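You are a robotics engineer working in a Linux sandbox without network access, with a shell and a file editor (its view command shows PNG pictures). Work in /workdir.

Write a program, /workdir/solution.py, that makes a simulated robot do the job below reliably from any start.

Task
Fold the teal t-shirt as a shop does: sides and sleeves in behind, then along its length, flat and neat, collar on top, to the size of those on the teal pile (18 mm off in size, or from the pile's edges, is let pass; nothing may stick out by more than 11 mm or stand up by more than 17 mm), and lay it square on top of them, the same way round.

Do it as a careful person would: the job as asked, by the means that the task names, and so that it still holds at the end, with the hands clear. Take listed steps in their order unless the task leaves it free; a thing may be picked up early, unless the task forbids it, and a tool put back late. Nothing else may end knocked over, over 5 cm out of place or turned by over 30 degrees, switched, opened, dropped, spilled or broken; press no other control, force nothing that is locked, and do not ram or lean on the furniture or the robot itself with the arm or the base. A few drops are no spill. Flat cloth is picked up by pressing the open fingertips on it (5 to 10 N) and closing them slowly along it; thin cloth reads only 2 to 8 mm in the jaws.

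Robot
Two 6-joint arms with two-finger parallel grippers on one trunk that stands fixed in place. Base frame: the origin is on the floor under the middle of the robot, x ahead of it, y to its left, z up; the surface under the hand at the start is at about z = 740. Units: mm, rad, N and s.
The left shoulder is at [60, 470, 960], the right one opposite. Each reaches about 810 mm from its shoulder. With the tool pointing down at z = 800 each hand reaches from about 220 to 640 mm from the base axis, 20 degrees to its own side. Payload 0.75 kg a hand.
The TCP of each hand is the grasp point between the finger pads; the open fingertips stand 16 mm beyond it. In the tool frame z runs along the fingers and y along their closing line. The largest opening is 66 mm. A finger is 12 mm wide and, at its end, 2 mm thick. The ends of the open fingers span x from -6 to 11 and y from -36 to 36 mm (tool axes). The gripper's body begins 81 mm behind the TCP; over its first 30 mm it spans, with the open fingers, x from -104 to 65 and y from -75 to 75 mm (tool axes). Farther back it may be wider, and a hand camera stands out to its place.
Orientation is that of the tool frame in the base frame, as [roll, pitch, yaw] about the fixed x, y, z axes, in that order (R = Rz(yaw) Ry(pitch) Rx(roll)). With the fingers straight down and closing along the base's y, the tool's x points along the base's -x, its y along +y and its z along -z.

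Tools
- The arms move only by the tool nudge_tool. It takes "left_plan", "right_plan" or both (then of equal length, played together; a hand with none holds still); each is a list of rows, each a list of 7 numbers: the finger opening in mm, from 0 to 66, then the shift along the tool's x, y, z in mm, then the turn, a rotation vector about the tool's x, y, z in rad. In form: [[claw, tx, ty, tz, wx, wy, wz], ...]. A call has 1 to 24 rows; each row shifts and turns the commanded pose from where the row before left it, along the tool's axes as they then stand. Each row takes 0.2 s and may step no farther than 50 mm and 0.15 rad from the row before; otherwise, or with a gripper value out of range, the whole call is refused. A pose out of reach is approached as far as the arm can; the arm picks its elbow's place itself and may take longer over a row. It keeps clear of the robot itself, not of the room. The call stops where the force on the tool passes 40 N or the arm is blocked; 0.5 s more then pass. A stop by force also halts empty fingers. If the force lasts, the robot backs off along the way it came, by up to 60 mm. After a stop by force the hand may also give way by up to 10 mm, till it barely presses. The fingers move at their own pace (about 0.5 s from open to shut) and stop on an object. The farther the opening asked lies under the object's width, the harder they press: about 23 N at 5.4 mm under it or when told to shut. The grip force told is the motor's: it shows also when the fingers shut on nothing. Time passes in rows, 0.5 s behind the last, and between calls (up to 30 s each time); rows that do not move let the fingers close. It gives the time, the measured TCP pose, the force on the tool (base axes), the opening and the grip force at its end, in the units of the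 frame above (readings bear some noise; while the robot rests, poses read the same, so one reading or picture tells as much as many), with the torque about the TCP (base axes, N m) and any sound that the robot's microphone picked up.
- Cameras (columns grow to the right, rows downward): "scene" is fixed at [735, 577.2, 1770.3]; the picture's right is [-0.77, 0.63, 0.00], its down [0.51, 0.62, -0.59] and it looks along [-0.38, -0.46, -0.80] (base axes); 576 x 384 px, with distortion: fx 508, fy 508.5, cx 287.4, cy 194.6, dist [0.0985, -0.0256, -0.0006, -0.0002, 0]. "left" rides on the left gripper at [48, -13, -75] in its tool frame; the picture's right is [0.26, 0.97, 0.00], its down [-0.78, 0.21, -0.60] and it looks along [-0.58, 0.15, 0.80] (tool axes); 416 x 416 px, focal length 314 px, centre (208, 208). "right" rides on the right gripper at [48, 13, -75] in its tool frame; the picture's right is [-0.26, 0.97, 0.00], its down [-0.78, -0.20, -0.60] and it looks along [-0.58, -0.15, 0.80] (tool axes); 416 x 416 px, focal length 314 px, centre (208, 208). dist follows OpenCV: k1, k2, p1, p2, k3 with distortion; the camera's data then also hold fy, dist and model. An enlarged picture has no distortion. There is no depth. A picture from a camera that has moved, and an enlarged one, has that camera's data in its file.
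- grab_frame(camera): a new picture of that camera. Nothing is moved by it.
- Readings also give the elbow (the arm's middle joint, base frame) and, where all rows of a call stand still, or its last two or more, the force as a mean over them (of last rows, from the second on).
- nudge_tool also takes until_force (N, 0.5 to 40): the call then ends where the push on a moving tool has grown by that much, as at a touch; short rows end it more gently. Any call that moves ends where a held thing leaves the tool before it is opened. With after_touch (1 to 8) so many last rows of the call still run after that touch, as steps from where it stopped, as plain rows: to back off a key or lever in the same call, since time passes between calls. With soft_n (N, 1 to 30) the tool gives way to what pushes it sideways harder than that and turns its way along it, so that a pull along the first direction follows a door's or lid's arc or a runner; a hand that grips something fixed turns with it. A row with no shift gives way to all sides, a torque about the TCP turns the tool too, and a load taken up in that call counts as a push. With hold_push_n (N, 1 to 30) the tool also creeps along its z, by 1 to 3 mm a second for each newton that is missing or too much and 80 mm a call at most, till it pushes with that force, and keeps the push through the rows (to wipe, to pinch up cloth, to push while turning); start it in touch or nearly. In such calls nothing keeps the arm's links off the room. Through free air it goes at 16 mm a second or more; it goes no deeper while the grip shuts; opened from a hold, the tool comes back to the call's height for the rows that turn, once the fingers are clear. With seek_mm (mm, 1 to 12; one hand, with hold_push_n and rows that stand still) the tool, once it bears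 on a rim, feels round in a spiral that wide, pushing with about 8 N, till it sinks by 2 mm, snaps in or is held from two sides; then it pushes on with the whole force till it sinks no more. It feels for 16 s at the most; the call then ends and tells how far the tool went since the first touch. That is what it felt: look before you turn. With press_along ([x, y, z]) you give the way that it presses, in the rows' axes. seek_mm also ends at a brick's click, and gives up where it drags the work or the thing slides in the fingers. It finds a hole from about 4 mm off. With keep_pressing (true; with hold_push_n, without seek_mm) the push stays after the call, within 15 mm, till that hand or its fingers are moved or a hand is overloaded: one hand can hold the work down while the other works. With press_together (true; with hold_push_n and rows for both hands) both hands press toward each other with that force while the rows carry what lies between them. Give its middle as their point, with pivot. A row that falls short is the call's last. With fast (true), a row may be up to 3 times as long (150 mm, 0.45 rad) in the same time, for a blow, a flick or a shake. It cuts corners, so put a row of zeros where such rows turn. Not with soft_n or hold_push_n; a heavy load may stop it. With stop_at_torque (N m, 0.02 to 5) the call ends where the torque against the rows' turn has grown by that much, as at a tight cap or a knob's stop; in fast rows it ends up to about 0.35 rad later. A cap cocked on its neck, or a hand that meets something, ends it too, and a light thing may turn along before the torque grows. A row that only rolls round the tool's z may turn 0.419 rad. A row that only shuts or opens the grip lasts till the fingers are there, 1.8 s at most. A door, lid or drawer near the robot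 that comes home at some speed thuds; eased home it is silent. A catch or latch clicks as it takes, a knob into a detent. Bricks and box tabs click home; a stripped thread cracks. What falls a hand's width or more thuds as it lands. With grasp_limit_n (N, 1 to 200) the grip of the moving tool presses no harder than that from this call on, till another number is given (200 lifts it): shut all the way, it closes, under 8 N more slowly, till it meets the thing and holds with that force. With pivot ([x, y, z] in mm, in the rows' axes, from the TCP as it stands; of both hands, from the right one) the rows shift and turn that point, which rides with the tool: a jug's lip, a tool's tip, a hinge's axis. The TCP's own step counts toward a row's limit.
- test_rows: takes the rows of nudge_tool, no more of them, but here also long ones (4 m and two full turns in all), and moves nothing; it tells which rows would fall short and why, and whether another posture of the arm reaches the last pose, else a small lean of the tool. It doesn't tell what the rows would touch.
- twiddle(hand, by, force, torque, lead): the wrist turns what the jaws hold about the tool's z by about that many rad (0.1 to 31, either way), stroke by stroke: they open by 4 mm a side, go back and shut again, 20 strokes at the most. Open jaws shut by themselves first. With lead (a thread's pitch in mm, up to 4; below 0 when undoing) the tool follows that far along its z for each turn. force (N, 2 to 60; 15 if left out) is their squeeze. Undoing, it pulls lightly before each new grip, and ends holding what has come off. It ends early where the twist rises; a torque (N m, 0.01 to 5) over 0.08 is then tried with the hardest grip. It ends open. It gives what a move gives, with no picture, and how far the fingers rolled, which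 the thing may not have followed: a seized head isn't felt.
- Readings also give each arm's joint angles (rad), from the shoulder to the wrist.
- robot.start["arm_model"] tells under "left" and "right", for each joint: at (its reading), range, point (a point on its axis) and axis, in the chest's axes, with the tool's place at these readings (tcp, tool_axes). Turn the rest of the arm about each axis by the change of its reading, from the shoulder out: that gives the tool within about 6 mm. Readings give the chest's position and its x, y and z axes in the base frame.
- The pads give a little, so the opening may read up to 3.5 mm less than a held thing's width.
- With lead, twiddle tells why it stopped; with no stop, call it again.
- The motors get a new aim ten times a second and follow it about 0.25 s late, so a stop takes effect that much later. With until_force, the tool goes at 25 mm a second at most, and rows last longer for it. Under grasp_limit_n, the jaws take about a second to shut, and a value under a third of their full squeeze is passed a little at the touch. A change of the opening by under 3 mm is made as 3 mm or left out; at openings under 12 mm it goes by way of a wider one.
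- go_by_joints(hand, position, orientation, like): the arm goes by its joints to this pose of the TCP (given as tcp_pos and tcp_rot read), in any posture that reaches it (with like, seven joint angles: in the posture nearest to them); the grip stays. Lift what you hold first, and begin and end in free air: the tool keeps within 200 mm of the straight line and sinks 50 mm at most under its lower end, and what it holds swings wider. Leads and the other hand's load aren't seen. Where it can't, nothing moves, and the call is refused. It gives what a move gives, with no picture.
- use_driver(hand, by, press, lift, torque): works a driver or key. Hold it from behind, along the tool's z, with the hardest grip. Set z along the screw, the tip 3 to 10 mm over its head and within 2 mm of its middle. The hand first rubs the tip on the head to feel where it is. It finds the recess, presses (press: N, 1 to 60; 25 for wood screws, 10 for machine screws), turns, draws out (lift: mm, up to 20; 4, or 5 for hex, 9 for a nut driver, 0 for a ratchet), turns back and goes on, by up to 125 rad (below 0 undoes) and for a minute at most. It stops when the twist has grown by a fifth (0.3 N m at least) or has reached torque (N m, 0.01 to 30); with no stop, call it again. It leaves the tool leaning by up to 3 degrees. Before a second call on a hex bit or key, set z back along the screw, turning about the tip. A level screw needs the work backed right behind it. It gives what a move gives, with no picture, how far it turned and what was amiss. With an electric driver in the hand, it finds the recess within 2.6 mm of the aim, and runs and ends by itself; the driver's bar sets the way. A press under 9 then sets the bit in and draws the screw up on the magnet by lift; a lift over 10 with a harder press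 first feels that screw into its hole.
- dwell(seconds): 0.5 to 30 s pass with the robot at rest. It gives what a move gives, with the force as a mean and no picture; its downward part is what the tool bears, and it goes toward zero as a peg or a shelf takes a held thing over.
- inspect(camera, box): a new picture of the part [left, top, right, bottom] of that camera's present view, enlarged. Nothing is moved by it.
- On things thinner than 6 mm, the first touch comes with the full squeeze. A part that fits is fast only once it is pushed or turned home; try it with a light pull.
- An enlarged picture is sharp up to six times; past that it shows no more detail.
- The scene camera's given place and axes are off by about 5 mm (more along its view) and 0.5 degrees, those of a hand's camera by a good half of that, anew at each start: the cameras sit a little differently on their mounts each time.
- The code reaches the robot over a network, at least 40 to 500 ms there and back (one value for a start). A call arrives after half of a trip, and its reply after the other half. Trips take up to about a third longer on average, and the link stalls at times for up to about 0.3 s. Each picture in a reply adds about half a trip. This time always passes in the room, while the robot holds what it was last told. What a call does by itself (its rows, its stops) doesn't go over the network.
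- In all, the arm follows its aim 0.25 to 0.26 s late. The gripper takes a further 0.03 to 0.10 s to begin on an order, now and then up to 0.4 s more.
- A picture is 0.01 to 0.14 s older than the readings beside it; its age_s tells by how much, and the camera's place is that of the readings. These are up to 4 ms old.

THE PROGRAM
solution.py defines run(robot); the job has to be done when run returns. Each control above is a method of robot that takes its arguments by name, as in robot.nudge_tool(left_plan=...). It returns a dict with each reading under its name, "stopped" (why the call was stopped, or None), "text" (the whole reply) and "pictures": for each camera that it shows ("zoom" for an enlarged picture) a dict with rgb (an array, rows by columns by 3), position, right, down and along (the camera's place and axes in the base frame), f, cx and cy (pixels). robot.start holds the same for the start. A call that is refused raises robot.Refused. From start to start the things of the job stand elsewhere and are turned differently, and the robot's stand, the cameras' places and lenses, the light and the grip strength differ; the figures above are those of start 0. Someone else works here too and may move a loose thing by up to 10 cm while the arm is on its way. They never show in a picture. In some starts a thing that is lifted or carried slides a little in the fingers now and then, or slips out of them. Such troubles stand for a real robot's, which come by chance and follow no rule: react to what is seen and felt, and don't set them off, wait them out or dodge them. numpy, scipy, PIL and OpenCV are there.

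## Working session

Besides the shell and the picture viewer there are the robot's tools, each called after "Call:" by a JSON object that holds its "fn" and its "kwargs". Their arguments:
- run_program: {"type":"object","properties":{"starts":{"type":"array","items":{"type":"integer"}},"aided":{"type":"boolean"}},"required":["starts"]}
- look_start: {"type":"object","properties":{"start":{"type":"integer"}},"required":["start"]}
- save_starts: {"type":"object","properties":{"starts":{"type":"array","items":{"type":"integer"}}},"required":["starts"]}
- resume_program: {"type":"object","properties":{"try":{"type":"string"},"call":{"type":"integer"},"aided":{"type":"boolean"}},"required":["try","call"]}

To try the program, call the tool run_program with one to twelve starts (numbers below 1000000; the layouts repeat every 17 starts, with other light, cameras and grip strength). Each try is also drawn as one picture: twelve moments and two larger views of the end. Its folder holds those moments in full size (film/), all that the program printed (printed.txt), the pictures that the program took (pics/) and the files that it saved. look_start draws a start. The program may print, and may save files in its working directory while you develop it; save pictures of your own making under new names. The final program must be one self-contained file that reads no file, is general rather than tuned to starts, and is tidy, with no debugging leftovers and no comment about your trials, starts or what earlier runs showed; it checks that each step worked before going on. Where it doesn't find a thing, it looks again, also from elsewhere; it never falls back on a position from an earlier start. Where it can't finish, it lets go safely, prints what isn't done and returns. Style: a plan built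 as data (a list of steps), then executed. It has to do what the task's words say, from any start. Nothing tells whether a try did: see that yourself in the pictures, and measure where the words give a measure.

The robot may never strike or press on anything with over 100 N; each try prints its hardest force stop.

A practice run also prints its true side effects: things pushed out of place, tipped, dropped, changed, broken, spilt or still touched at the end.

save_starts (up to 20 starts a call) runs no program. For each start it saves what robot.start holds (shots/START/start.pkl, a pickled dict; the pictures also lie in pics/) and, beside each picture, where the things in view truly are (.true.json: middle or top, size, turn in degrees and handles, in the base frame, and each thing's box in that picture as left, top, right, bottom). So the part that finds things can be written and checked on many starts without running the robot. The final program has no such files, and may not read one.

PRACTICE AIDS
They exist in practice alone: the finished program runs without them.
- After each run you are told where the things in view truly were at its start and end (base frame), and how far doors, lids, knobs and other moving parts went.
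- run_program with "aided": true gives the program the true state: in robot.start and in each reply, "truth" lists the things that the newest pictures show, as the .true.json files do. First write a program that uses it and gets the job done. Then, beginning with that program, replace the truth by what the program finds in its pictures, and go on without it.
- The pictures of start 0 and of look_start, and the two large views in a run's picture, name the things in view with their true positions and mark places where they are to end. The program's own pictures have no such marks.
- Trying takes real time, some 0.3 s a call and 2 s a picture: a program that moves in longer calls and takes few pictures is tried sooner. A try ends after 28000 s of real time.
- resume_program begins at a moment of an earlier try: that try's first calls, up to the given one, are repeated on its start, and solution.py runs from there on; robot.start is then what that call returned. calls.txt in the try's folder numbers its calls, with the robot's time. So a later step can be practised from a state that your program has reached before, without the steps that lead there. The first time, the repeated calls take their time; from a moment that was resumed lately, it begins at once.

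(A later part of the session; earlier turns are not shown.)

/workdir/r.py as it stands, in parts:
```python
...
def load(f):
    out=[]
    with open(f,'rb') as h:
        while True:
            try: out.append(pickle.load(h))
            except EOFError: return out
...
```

View /tmp/a.png

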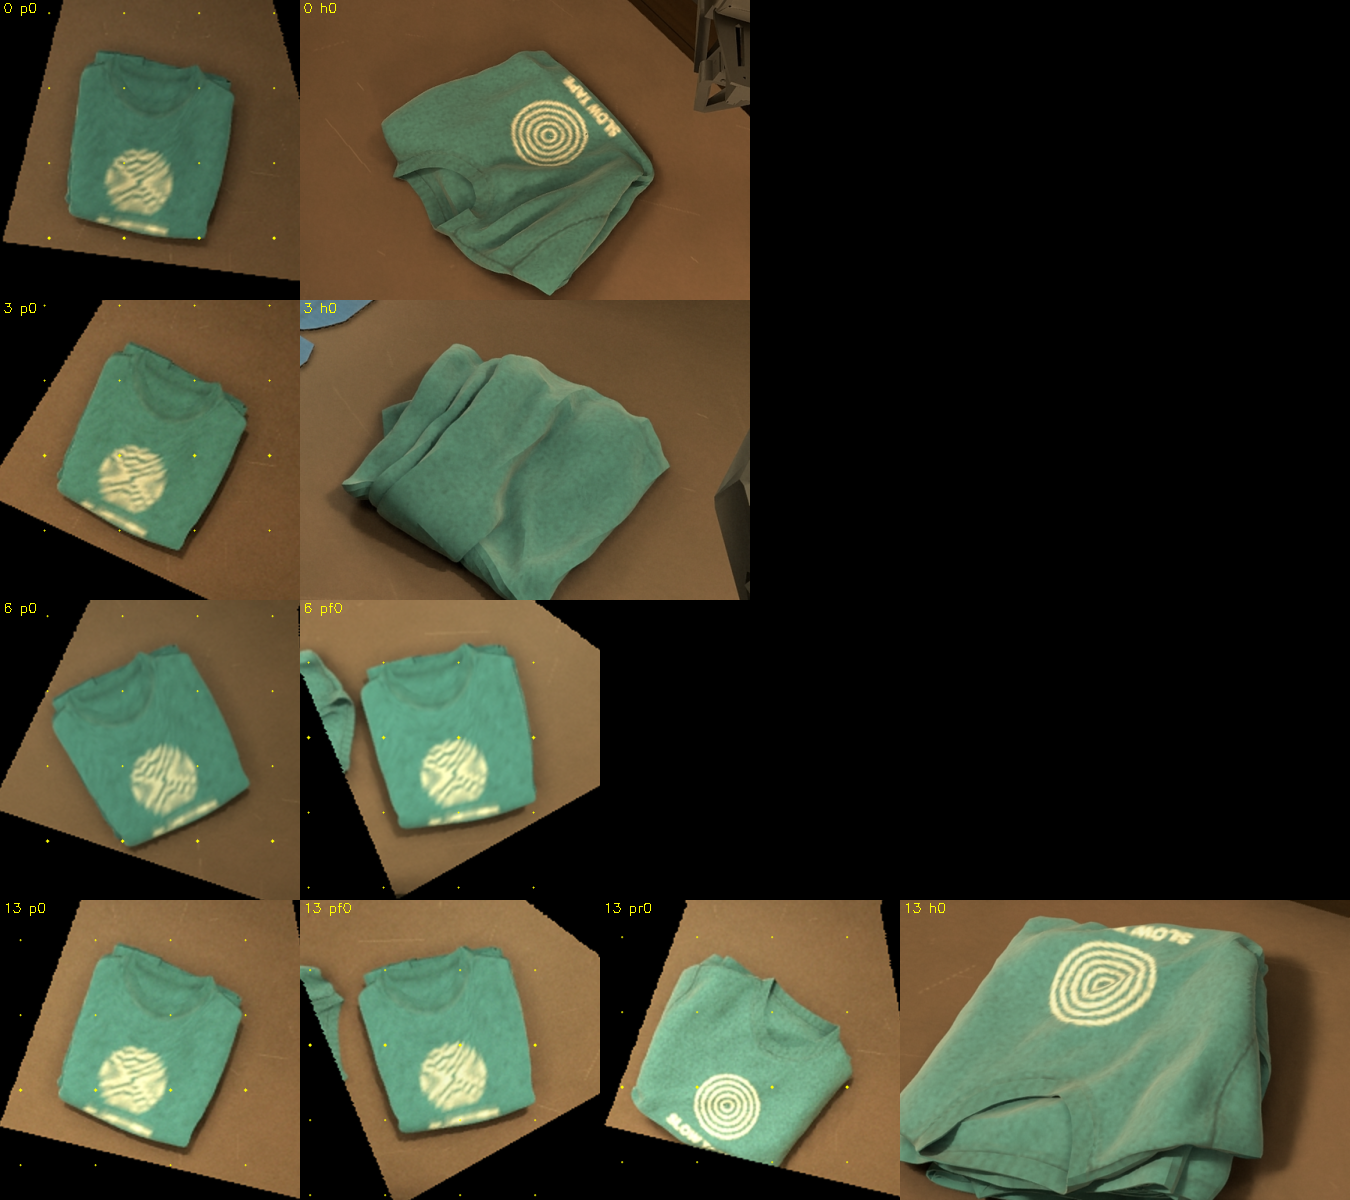

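```bash
cd /workdir && for s in 017_start8 017_start15 015_start13 017_start16 017_start7 017_start6 017_start2 017_start13; do echo == $s; awk '/^PUSH/{f=1;n=0} f&&n<7{print;n++}' runs/$s/log.txt | sed 's/| l .*//' | cut -c1-150 | grep -v "view\|TRUTH\|TAKE\| 1[0-9][0-9][0-9]\.\]\| [89][0-9][0-9]\.\]" | head -24; done
```

```text
== 017_start8
PUSH [ 4.7955e+02 -4.9950e+02 -4.1000e-01] [322.    20.85   0.  ] 352 cost 43 right [1] [-70.] [ 372.  -280.     0.7]
 t 289.5   | r [ 481. -654.  775.] [0.08 0.2  1.15] err [-3.  7. -2.] F [-0.1, -0.4, 1.5] gap 66.1 
 t 290.6   | r [ 482. -656.  763.] [0.07 0.21 1.16] err [-6. 13. -6.] F [-2.1, 2.2, 0.6] gap 66.1
 t 294.3   | r [ 511. -338.  777.] [-0.11  0.16  2.24] err [  9. -13.   8.] F [3.1, -5.2, 10.8] gap 66.1
 t 295.4   | r [ 510. -338.  778.] [-0.08  0.16  2.23] err [ 18. -25.  19.] F [3.6, -10.5, 18.8] gap 66.1
PUSH [ 412.72 -277.02    0.52] [322.    20.85   0.  ] 206 cost 16 right [1] [9.] [322.    20.85   0.  ]
 t 318.2   | r [ 475. -403.  782.] [-0.1   0.19  2.08] err [-2.  6.  4.] F [-0.2, -0.7, 0.7] gap 66.1 
 t 319.3   | r [ 474. -406.  765.] [-0.11  0.19  2.09] err [-6.  8.  3.] F [-0.7, -0.1, 2.0] gap 66.1
 t 323.0   | r [ 324. -103.  773.] [0.01 0.21 1.54] err [11. -5. 11.] F [0.3, -7.5, 9.2] gap 66.1
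 t 324.1   | r [322. -98. 773.] [0.02 0.22 1.54] err [20. -6. 17.] F [2.4, -10.5, 18.3] gap 65.8
PUSH [319.  34.   0.] [322.    20.85   0.  ] 8 cost 5 left [3] [-24.] [322.    20.85  -0.  ]
 t 340.6   
 t 342.5   
 t 344.3   
 t 346.1 stopped in row 4 (right hand): the force on the tool passed its limit at 40 N (the readings are from after the stop); the commanded pose is n
   TEXT time_s: 346.1 / left_tcp_pos: [469.6, 88.9, 782.1] / left_tcp_rot: [-3.14, 0.586, 1.696] / left_ft_force: [-1.9, 3.2, 5.9] / left_mean force: 
   RECLOSE
== 017_start15
PUSH [ 5.3073e+02 -6.9708e+02 -3.9000e-01] [322.     1.79   0.  ] 470 cost 26 right [1] [-24.] [ 444.  -340.     0.9]
 t 238.9   | r [ 495. -836.  771.] [ 0.08  0.21 -1.97] err [-1.  6. -7.] F [-4.3, 4.2, 0.7] gap 65.9 
 t 239.8   | r [ 500. -840.  766.] [ 0.08  0.22 -1.96] err [ 2.  7. -8.] F [-4.6, 4.7, 1.3] gap 65.9
 t 245.3   | r [ 577. -446.  779.] [-0.13  0.14 -0.81] err [  8. -18.   5.] F [4.8, -5.5, 9.9] gap 65.9
 t 246.4   | r [ 560. -412.  779.] [-0.14  0.13 -0.7 ] err [  9. -17.   5.] F [5.9, -4.2, 8.2] gap 65.9
 t 247.3   | r [ 560. -412.  779.] [-0.11  0.12 -0.71] err [ 17. -34.  17.] F [3.9, -8.5, 15.4] gap 65.9
== 015_start13
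PUSH [ 4.5769e+02 -5.7128e+02 -3.8000e-01] [ 400. -125.    0.] 359 -> 14 1 -38.4 [ 4.2783e+02 -1.2389e+02 -9.0000e-02]
 t 282.8   | r [ 443. -722.  772.] [0.08 0.22 1.18] err [ 4. -1. -6.] F [0.6, -0.9, 0.2] gap 66.0
 t 283.6   | r [ 441. -720.  766.] [0.08 0.21 1.18] err [ 6.  1. -7.] F [0.2, -0.3, 1.1] gap 66.0
 t 288.4   | r [ 465. -260.  778.] [0.03 0.21 1.47] err [ 10. -14.   5.] F [-1.4, -4.5, 5.3] gap 65.9
 t 289.1   | r [ 467. -255.  778.] [0.04 0.21 1.46] err [ 20. -25.  17.] F [-4.0, -12.5, 24.2] gap 66.0
PUSH [ 4.5948e+02 -1.5877e+02 -9.0000e-02] [ 400. -125.    0.] 37 -> 4 2 47.2 [ 397.96 -125.42   -0.  ]
 t 302.9   | r [ 613. -226.  776.] [ 0.01  0.13 -0.1 ] err [ 2. -4. -1.] F [-5.3, -1.9, 1.2] gap 66.0
 t 303.7   | r [ 611. -220.  770.] [ 0.01  0.13 -0.09] err [ 4. -2.  1.] F [-3.2, -0.5, 1.2] gap 66.0
 t 305.1   | r [ 549. -190.  773.] [-0.18  0.02 -0.03] err [ 20. -17.   5.] F [7.7, -0.7, 6.4] gap 65.8
 t 305.8   | r [ 536. -181.  774.] [-0.17  0.02 -0.04] err [ 27. -25.  12.] F [8.6, -2.6, 11.9] gap 66.0
PUSH [ 402. -136.    0.] [ 400. -125.    0.] 9 -> 1 1 0.0 [ 402. -126.    0.]
 t 317.5   
 t 318.7   
EDGES {'right': array([279.59551823,  94.94241986]), 'left': array([515.02476545,  49.85347357])}
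 t 321.1   
 t 322.9   
   pinch miss [-3.68 -1.32  5.41  0.02 -0.03  0.02]
PUSH [ 402. -136.    0.] [ 4.5769e+02 -5.7128e+02 -3.8000e-01] 441 -> 29 3 -24.000000000000004 [ 4.7152e+02 -5.7187e+02 -1.8000e-01]
 t 355.3   | r [372.   7. 776.] [ 0.17 -0.2   1.59] err [-3. -3. -1.] F [-2.6, -5.1, 0.2] gap 43.7
 t 356.0   | r [376.  11. 768.] [ 0.18 -0.18  1.58] err [-2. -2.  0.] F [-1.8, -3.8, 0.9] gap 43.7
 t 360.6   | r [ 471. -441.  757.] [-0.08 -0.42  1.4 ] err [ 0.  6. -9.] F [1.7, 2.8, 2.6] gap 43.7
 t 361.4   | r [ 470. -451.  762.] [-0.09 -0.42  1.4 ] err [ -0.   3. -14.] F [3.4, 1.0, -2.5] gap 43.7
== 017_start16
PUSH [ 497.34 -505.96    0.52] [322.    10.33   0.  ] 359 cost 12 right [1] [-0.] [322.    10.33   0.  ]
 t 251.4   | r [ 571. -628.  777.] [-0.09  0.2  -1.06] err [ 1.  5. -1.] F [1.0, 0.6, 1.2] gap 66.0 
 t 252.4   | r [ 569. -627.  762.] [-0.11  0.2  -1.06] err [ 0. 12. -5.] F [-3.4, 1.1, 1.1] gap 66.0
 t 258.0   | r [ 340. -155.  773.] [ 0.    0.22 -1.54] err [ 9. -1.  6.] F [-1.3, -5.3, 6.5] gap 66.0
 t 259.1   | r [ 335. -112.  774.] [ 0.02  0.21 -1.59] err [13. -4.  7.] F [-1.1, -7.5, 10.2] gap 66.0
 t 260.1   | r [ 333. -106.  774.] [ 0.03  0.22 -1.6 ] err [24. -2. 15.] F [2.7, -8.5, 17.3] gap 65.6
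PUSH [347.   4.   0.] [322.    10.33   0.  ] 25 cost 15 left [3] [10.] [ 3.36e+02 -8.00e+01  1.00e-01]
 t 271.1   
 t 272.1   
 t 274.0   
 t 275.0   
 t 278.6   
PUSH [337. -72.   0.] [322.    10.33   0.  ] 52 cost 2 right [1] [-19.] [322.    10.33  -0.  ]
 t 292.7   | r [ 360. -213.  785.] [0.01 0.22 1.56] err [4. 5. 7.] F [0.4, 0.7, 0.4] gap 66.0 
 t 293.7   | r [ 357. -216.  766.] [0.01 0.22 1.57] err [4. 8. 7.] F [-0.4, 0.6, 0.9] gap 66.0
 t 295.6   | r [ 345. -108.  762.] [0.01 0.2  1.57] err [ 3. -0.  3.] F [-1.4, -3.0, 1.4] gap 66.0
 t 296.5   | r [ 343. -108.  761.] [0.   0.2  1.57] err [ 5. -0. -3.] F [0.9, -1.0, -0.4] gap 66.0
== 017_start7
PUSH [ 3.9135e+02 -4.1459e+02 -2.4000e-01] [322.    -2.25   0.  ] 258 cost 21 right [1] [-34.] [ 384.  -280.     0.5]
 t 296.0   | r [ 390. -565.  782.] [0.06 0.21 1.32] err [ 1. -0.  4.] F [1.8, 0.1, 1.0] gap 66.1 
 t 296.9   | r [ 389. -563.  765.] [0.06 0.22 1.32] err [0. 1. 3.] F [0.5, -0.6, 1.6] gap 66.1
 t 300.3   | r [ 463. -370.  764.] [-0.09  0.19  2.06] err [-7. -3.  2.] F [-2.8, -1.7, 2.0] gap 66.1
 t 301.2   | r [ 471. -365.  766.] [-0.1   0.19  2.07] err [-7. -1.  1.] F [-2.6, -1.1, 1.3] gap 66.1
PUSH [ 374.37 -286.03    0.51] [322.    -2.25   0.  ] 184 cost 4 right [1] [21.] [322.    -2.25   0.  ]
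 t 322.3   | r [ 426. -425.  784.] [-0.08  0.19  2.08] err [-2. -1.  6.] F [0.6, 0.1, 1.0] gap 66.1 
 t 323.2   | r [ 424. -423.  765.] [-0.09  0.19  2.08] err [-5.  0.  4.] F [-0.9, 0.2, 1.7] gap 66.1
 t 326.6   | r [ 303. -128.  767.] [0.01 0.2  1.56] err [ 3. -8.  6.] F [-0.4, -5.2, 5.4] gap 66.1
 t 327.5   | r [ 301. -121.  767.] [0.01 0.2  1.56] err [ 4. -8.  6.] F [-0.7, -5.1, 5.8] gap 66.1
PUSH [ 3.202e+02 -9.210e+00  2.000e-02] [322.    -2.25   0.  ] 5 cost 5 right [1] [56.] [322.    -2.25  -0.  ]
 t 341.0   
 t 342.6   
 t 345.2   
   pinch miss [ 1.140e+00 -1.263e+01  4.100e+00  2.000e-02 -2.000e-02  1.000e-02]
   pinch miss [3.880e+00 1.424e+01 1.390e+00 1.000e-02 2.000e-02 1.000e-02]
GAPS [7.0, 6.7]
PUSH [ 3.202e+02 -9.210e+00  2.000e-02] [ 3.9135e+02 -4.1459e+02 -2.4000e-01] 413 cost 19 left [3] [-13.] [ 3.6e+02 -2.2e+02  3.0e-01]
 t 366.8   
 t 367.7   
 t 371.0   
 t 371.9   
 t 375.6   
PUSH [ 3.4468e+02 -2.2202e+02  3.0000e-01] [ 3.9135e+02 -4.1459e+02 -2.4000e-01] 209 cost 3 right [3] [-2.] [ 3.9135e+02 -4.1459e+02 -2.4000e-01]
== 017_start6
PUSH [ 5.2577e+02 -6.3710e+02  4.7000e-01] [322.    29.01   0.  ] 451 cost 57 right [1] [43.] [ 468.  -360.     0.9]
 t 252.7   | r [ 546. -782.  770.] [ 0.    0.14 -1.1 ] err [-7.  4. -8.] F [-4.9, 2.8, 0.7] gap 66.0 
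 t 253.6   | r [ 554. -787.  769.] [ 0.04  0.12 -1.11] err [-5.  2. -6.] F [1.6, -0.6, 0.0] gap 66.0
 t 257.1   | r [ 531. -473.  772.] [-0.16  0.14 -0.68] err [-3. -6. -2.] F [3.5, -2.6, 3.1] gap 66.0
 t 258.1   | r [ 531. -472.  772.] [-0.16  0.14 -0.69] err [ -6. -11.   4.] F [-2.1, -3.6, 7.2] gap 66.0
PUSH [ 441.51 -395.46    1.02] [322.    29.01   0.  ] 296 cost 19 right [1] [37.] [ 324. -120.   -0.]
 t 270.6   | r [ 544. -504.  783.] [-0.16  0.12 -0.56] err [-2. -0.  5.] F [0.8, 0.2, 0.2] gap 66.0 
 t 271.5   | r [ 542. -503.  762.] [-0.18  0.12 -0.56] err [-7.  1.  1.] F [-4.0, 0.1, -0.1] gap 66.0
 t 274.9   | r [ 289. -245.  767.] [ 0.02  0.21 -1.58] err [ 1. -6.  6.] F [-0.9, -5.6, 8.0] gap 66.0
 t 275.8   | r [ 288. -239.  767.] [ 0.02  0.21 -1.59] err [ 2. -7.  7.] F [-1.7, -8.6, 12.3] gap 66.0
PUSH [ 3.1029e+02 -1.2085e+02  7.0000e-02] [322.    29.01   0.  ] 91 cost 2 right [1] [15.] [322.    29.01  -0.  ]
 t 288.9   | r [ 303. -267.  785.] [-0.    0.21  1.64] err [-2.  0.  7.] F [2.0, 0.0, 0.7] gap 66.0 
 t 289.9   | r [ 303. -267.  765.] [-0.01  0.21  1.64] err [-4.  1.  6.] F [-0.9, 0.2, 1.7] gap 66.0
 t 292.0   | r [310. -97. 767.] [0.01 0.2  1.56] err [ 3. -8.  7.] F [-2.5, -7.2, 9.9] gap 66.0
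 t 292.9   | r [310. -90. 767.] [0.01 0.2  1.56] err [ 6. -8.  8.] F [-0.7, -7.7, 9.5] gap 66.0
== 017_start2
PUSH [ 4.6916e+02 -4.5520e+02  4.5000e-01] [322.    23.24   0.  ] 325 cost 25 right [1] [-25.] [ 300. -180.   -0.]
 t 246.5   | r [ 556. -572.  783.] [-0.08  0.2  -1.13] err [1. 4. 6.] F [1.3, 0.0, 0.8] gap 66.0 
 t 247.3   | r [ 556. -572.  765.] [-0.09  0.2  -1.13] err [2. 8. 4.] F [0.5, -0.2, 1.1] gap 66.0
 t 250.7   | r [ 330. -296.  764.] [-0.    0.21 -1.57] err [5. 2. 3.] F [2.7, -0.3, -0.3] gap 66.0
 t 251.6   | r [ 323. -297.  765.] [-0.    0.21 -1.58] err [3. 3. 1.] F [1.1, -0.1, -1.7] gap 66.0
PUSH [ 3.2404e+02 -1.7993e+02  7.0000e-02] [322.    23.24   0.  ] 122 cost 7 right [1] [5.] [322.    23.24  -0.  ]
 t 264.4   | r [ 333. -322.  788.] [-0.    0.21  1.64] err [ 4.  4. 10.] F [-0.2, 0.5, 0.8] gap 66.0 
 t 265.5   | r [ 327. -324.  766.] [-0.    0.21  1.64] err [3. 6. 8.] F [0.4, 1.0, 0.4] gap 66.0
 t 268.9   | r [ 320. -100.  763.] [0.   0.19 1.57] err [ 3. -5.  5.] F [-2.8, -2.8, 0.9] gap 66.0
 t 269.8   | r [318. -94. 766.] [0.   0.19 1.57] err [ 4. -4.  4.] F [-0.2, -3.3, 1.0] gap 66.0
PUSH [3.167e+02 1.769e+01 5.000e-02] [322.    23.24   0.  ] 8 cost 10 right [1] [38.] [3.180e+02 2.724e+01 2.000e-02]
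 t 283.2   
 t 284.6   
 t 291.8   
   pinch miss [ 4.86 -9.19  5.76  0.04 -0.02  0.  ]
   pinch miss [1.37 8.19 6.4  0.02 0.03 0.  ]
GAPS [7.2, 7.7]
== 017_start13
PUSH [ 4.5710e+02 -5.7241e+02 -3.6000e-01] [322.   -37.05   0.  ] 350 cost 26 right [1] [-61.] [ 360.  -320.     0.4]
 t 236.7   | r [ 460. -728.  775.] [0.08 0.21 1.21] err [-3.  2. -2.] F [0.0, -0.5, 1.2] gap 66.0 
 t 237.4   | r [ 460. -727.  763.] [0.07 0.22 1.21] err [-7.  6. -6.] F [-1.7, 1.4, 1.5] gap 66.0
 t 240.6   | r [ 461. -407.  766.] [-0.08  0.2   1.96] err [-1. -2. -3.] F [3.5, -1.4, 1.4] gap 66.0
 t 241.6   | r [ 461. -405.  767.] [-0.08  0.19  1.96] err [-3. -2. -3.] F [2.0, -1.2, -1.3] gap 66.0
PUSH [ 376.2  -315.4     0.46] [322.   -37.05   0.  ] 180 cost 9 right [1] [17.] [322.   -37.05  -0.  ]
 t 261.4   | r [ 426. -453.  782.] [-0.08  0.2   2.03] err [-1.  1.  4.] F [0.9, 0.1, 2.1] gap 66.0 
 t 262.1   | r [ 426. -453.  766.] [-0.08  0.2   2.03] err [-2.  1.  3.] F [-0.4, 0.4, 1.2] gap 66.0
 t 265.6   | r [ 310. -160.  769.] [0.01 0.21 1.56] err [ 5. -5.  7.] F [0.2, -5.8, 8.3] gap 66.0
 t 266.3   | r [ 310. -157.  769.] [0.02 0.21 1.55] err [ 9. -7.  9.] F [-0.3, -7.7, 11.9] gap 66.0
PUSH [ 3.2532e+02 -4.4140e+01  2.0000e-02] [322.   -37.05   0.  ] 6 cost 3 right [1] [-22.] [322.   -37.05  -0.  ]
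 t 280.7   
 t 282.2   
 t 283.6   
 t 290.6   
   pinch miss [ 8.37 -3.84 11.78  0.04 -0.03  0.  ]
   pinch miss [4.56 6.16 8.66 0.02 0.03 0.01]
PUSH [ 3.2532e+02 -4.4140e+01  2.0000e-02] [ 4.5710e+02 -5.7241e+02 -3.6000e-01] 546 cost 23 left [3] [-13.] [ 360.  -220.     0.5]
 t 313.4   
 t 314.2   
 t 317.4   
 t 318.2   
 t 321.9   
PUSH [ 351.49 -206.07    0.53] [ 4.5710e+02 -5.7241e+02 -3.6000e-01] 396 cost 5 right [3] [-3.] [ 4.5710e+02 -5.7241e+02 -3.6000e-01]
```

```bash
cd /workdir && cat > /tmp/c4.py <<'E'
import glob,cv2,numpy as np,json
fs={}
for f in sorted(glob.glob('runs/01*/m0.png')): fs[int(f.split('start')[1].split('/')[0])]=f
print(sorted(fs))
ims=[]
for k in sorted(fs):
    im=cv2.imread(fs[k]); im=cv2.resize(im,None,fx=.62,fy=.62,interpolation=cv2.INTER_AREA); cv2.putText(im,str(k),(3,14),0,.55,(0,255,255),2); ims.append(im)
while len(ims)%4: ims.append(ims[0]*0)
cv2.imwrite('/tmp/a.png',np.vstack([np.hstack(ims[k:k+4]) for k in range(0,len(ims),4)]))
for s in range(17):
    T={}
    for f in glob.glob(f'shots/{s}/pics/*.true.json'):
        d=json.load(open(f)); d=d if isinstance(d,list) else d.get('things',d)
        for t in d:
            c=t.get('centre') or t.get('top')
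            if c and c[1]<-300 and 100<c[0]<900 and 'teal' not in t['name']: T[t['name']]=(c,t.get('size'))
    print(s,T)
E
python3 /tmp/c4.py
```

```text
[0, 1, 2, 3, 4, 5, 6, 7, 8, 9, 11, 13, 15, 16]
0 {}
1 {}
2 {}
3 {}
4 {}
5 {}
6 {}
7 {}
8 {}
9 {}
10 {}
11 {}
12 {}
13 {}
14 {}
15 {}
16 {}
```

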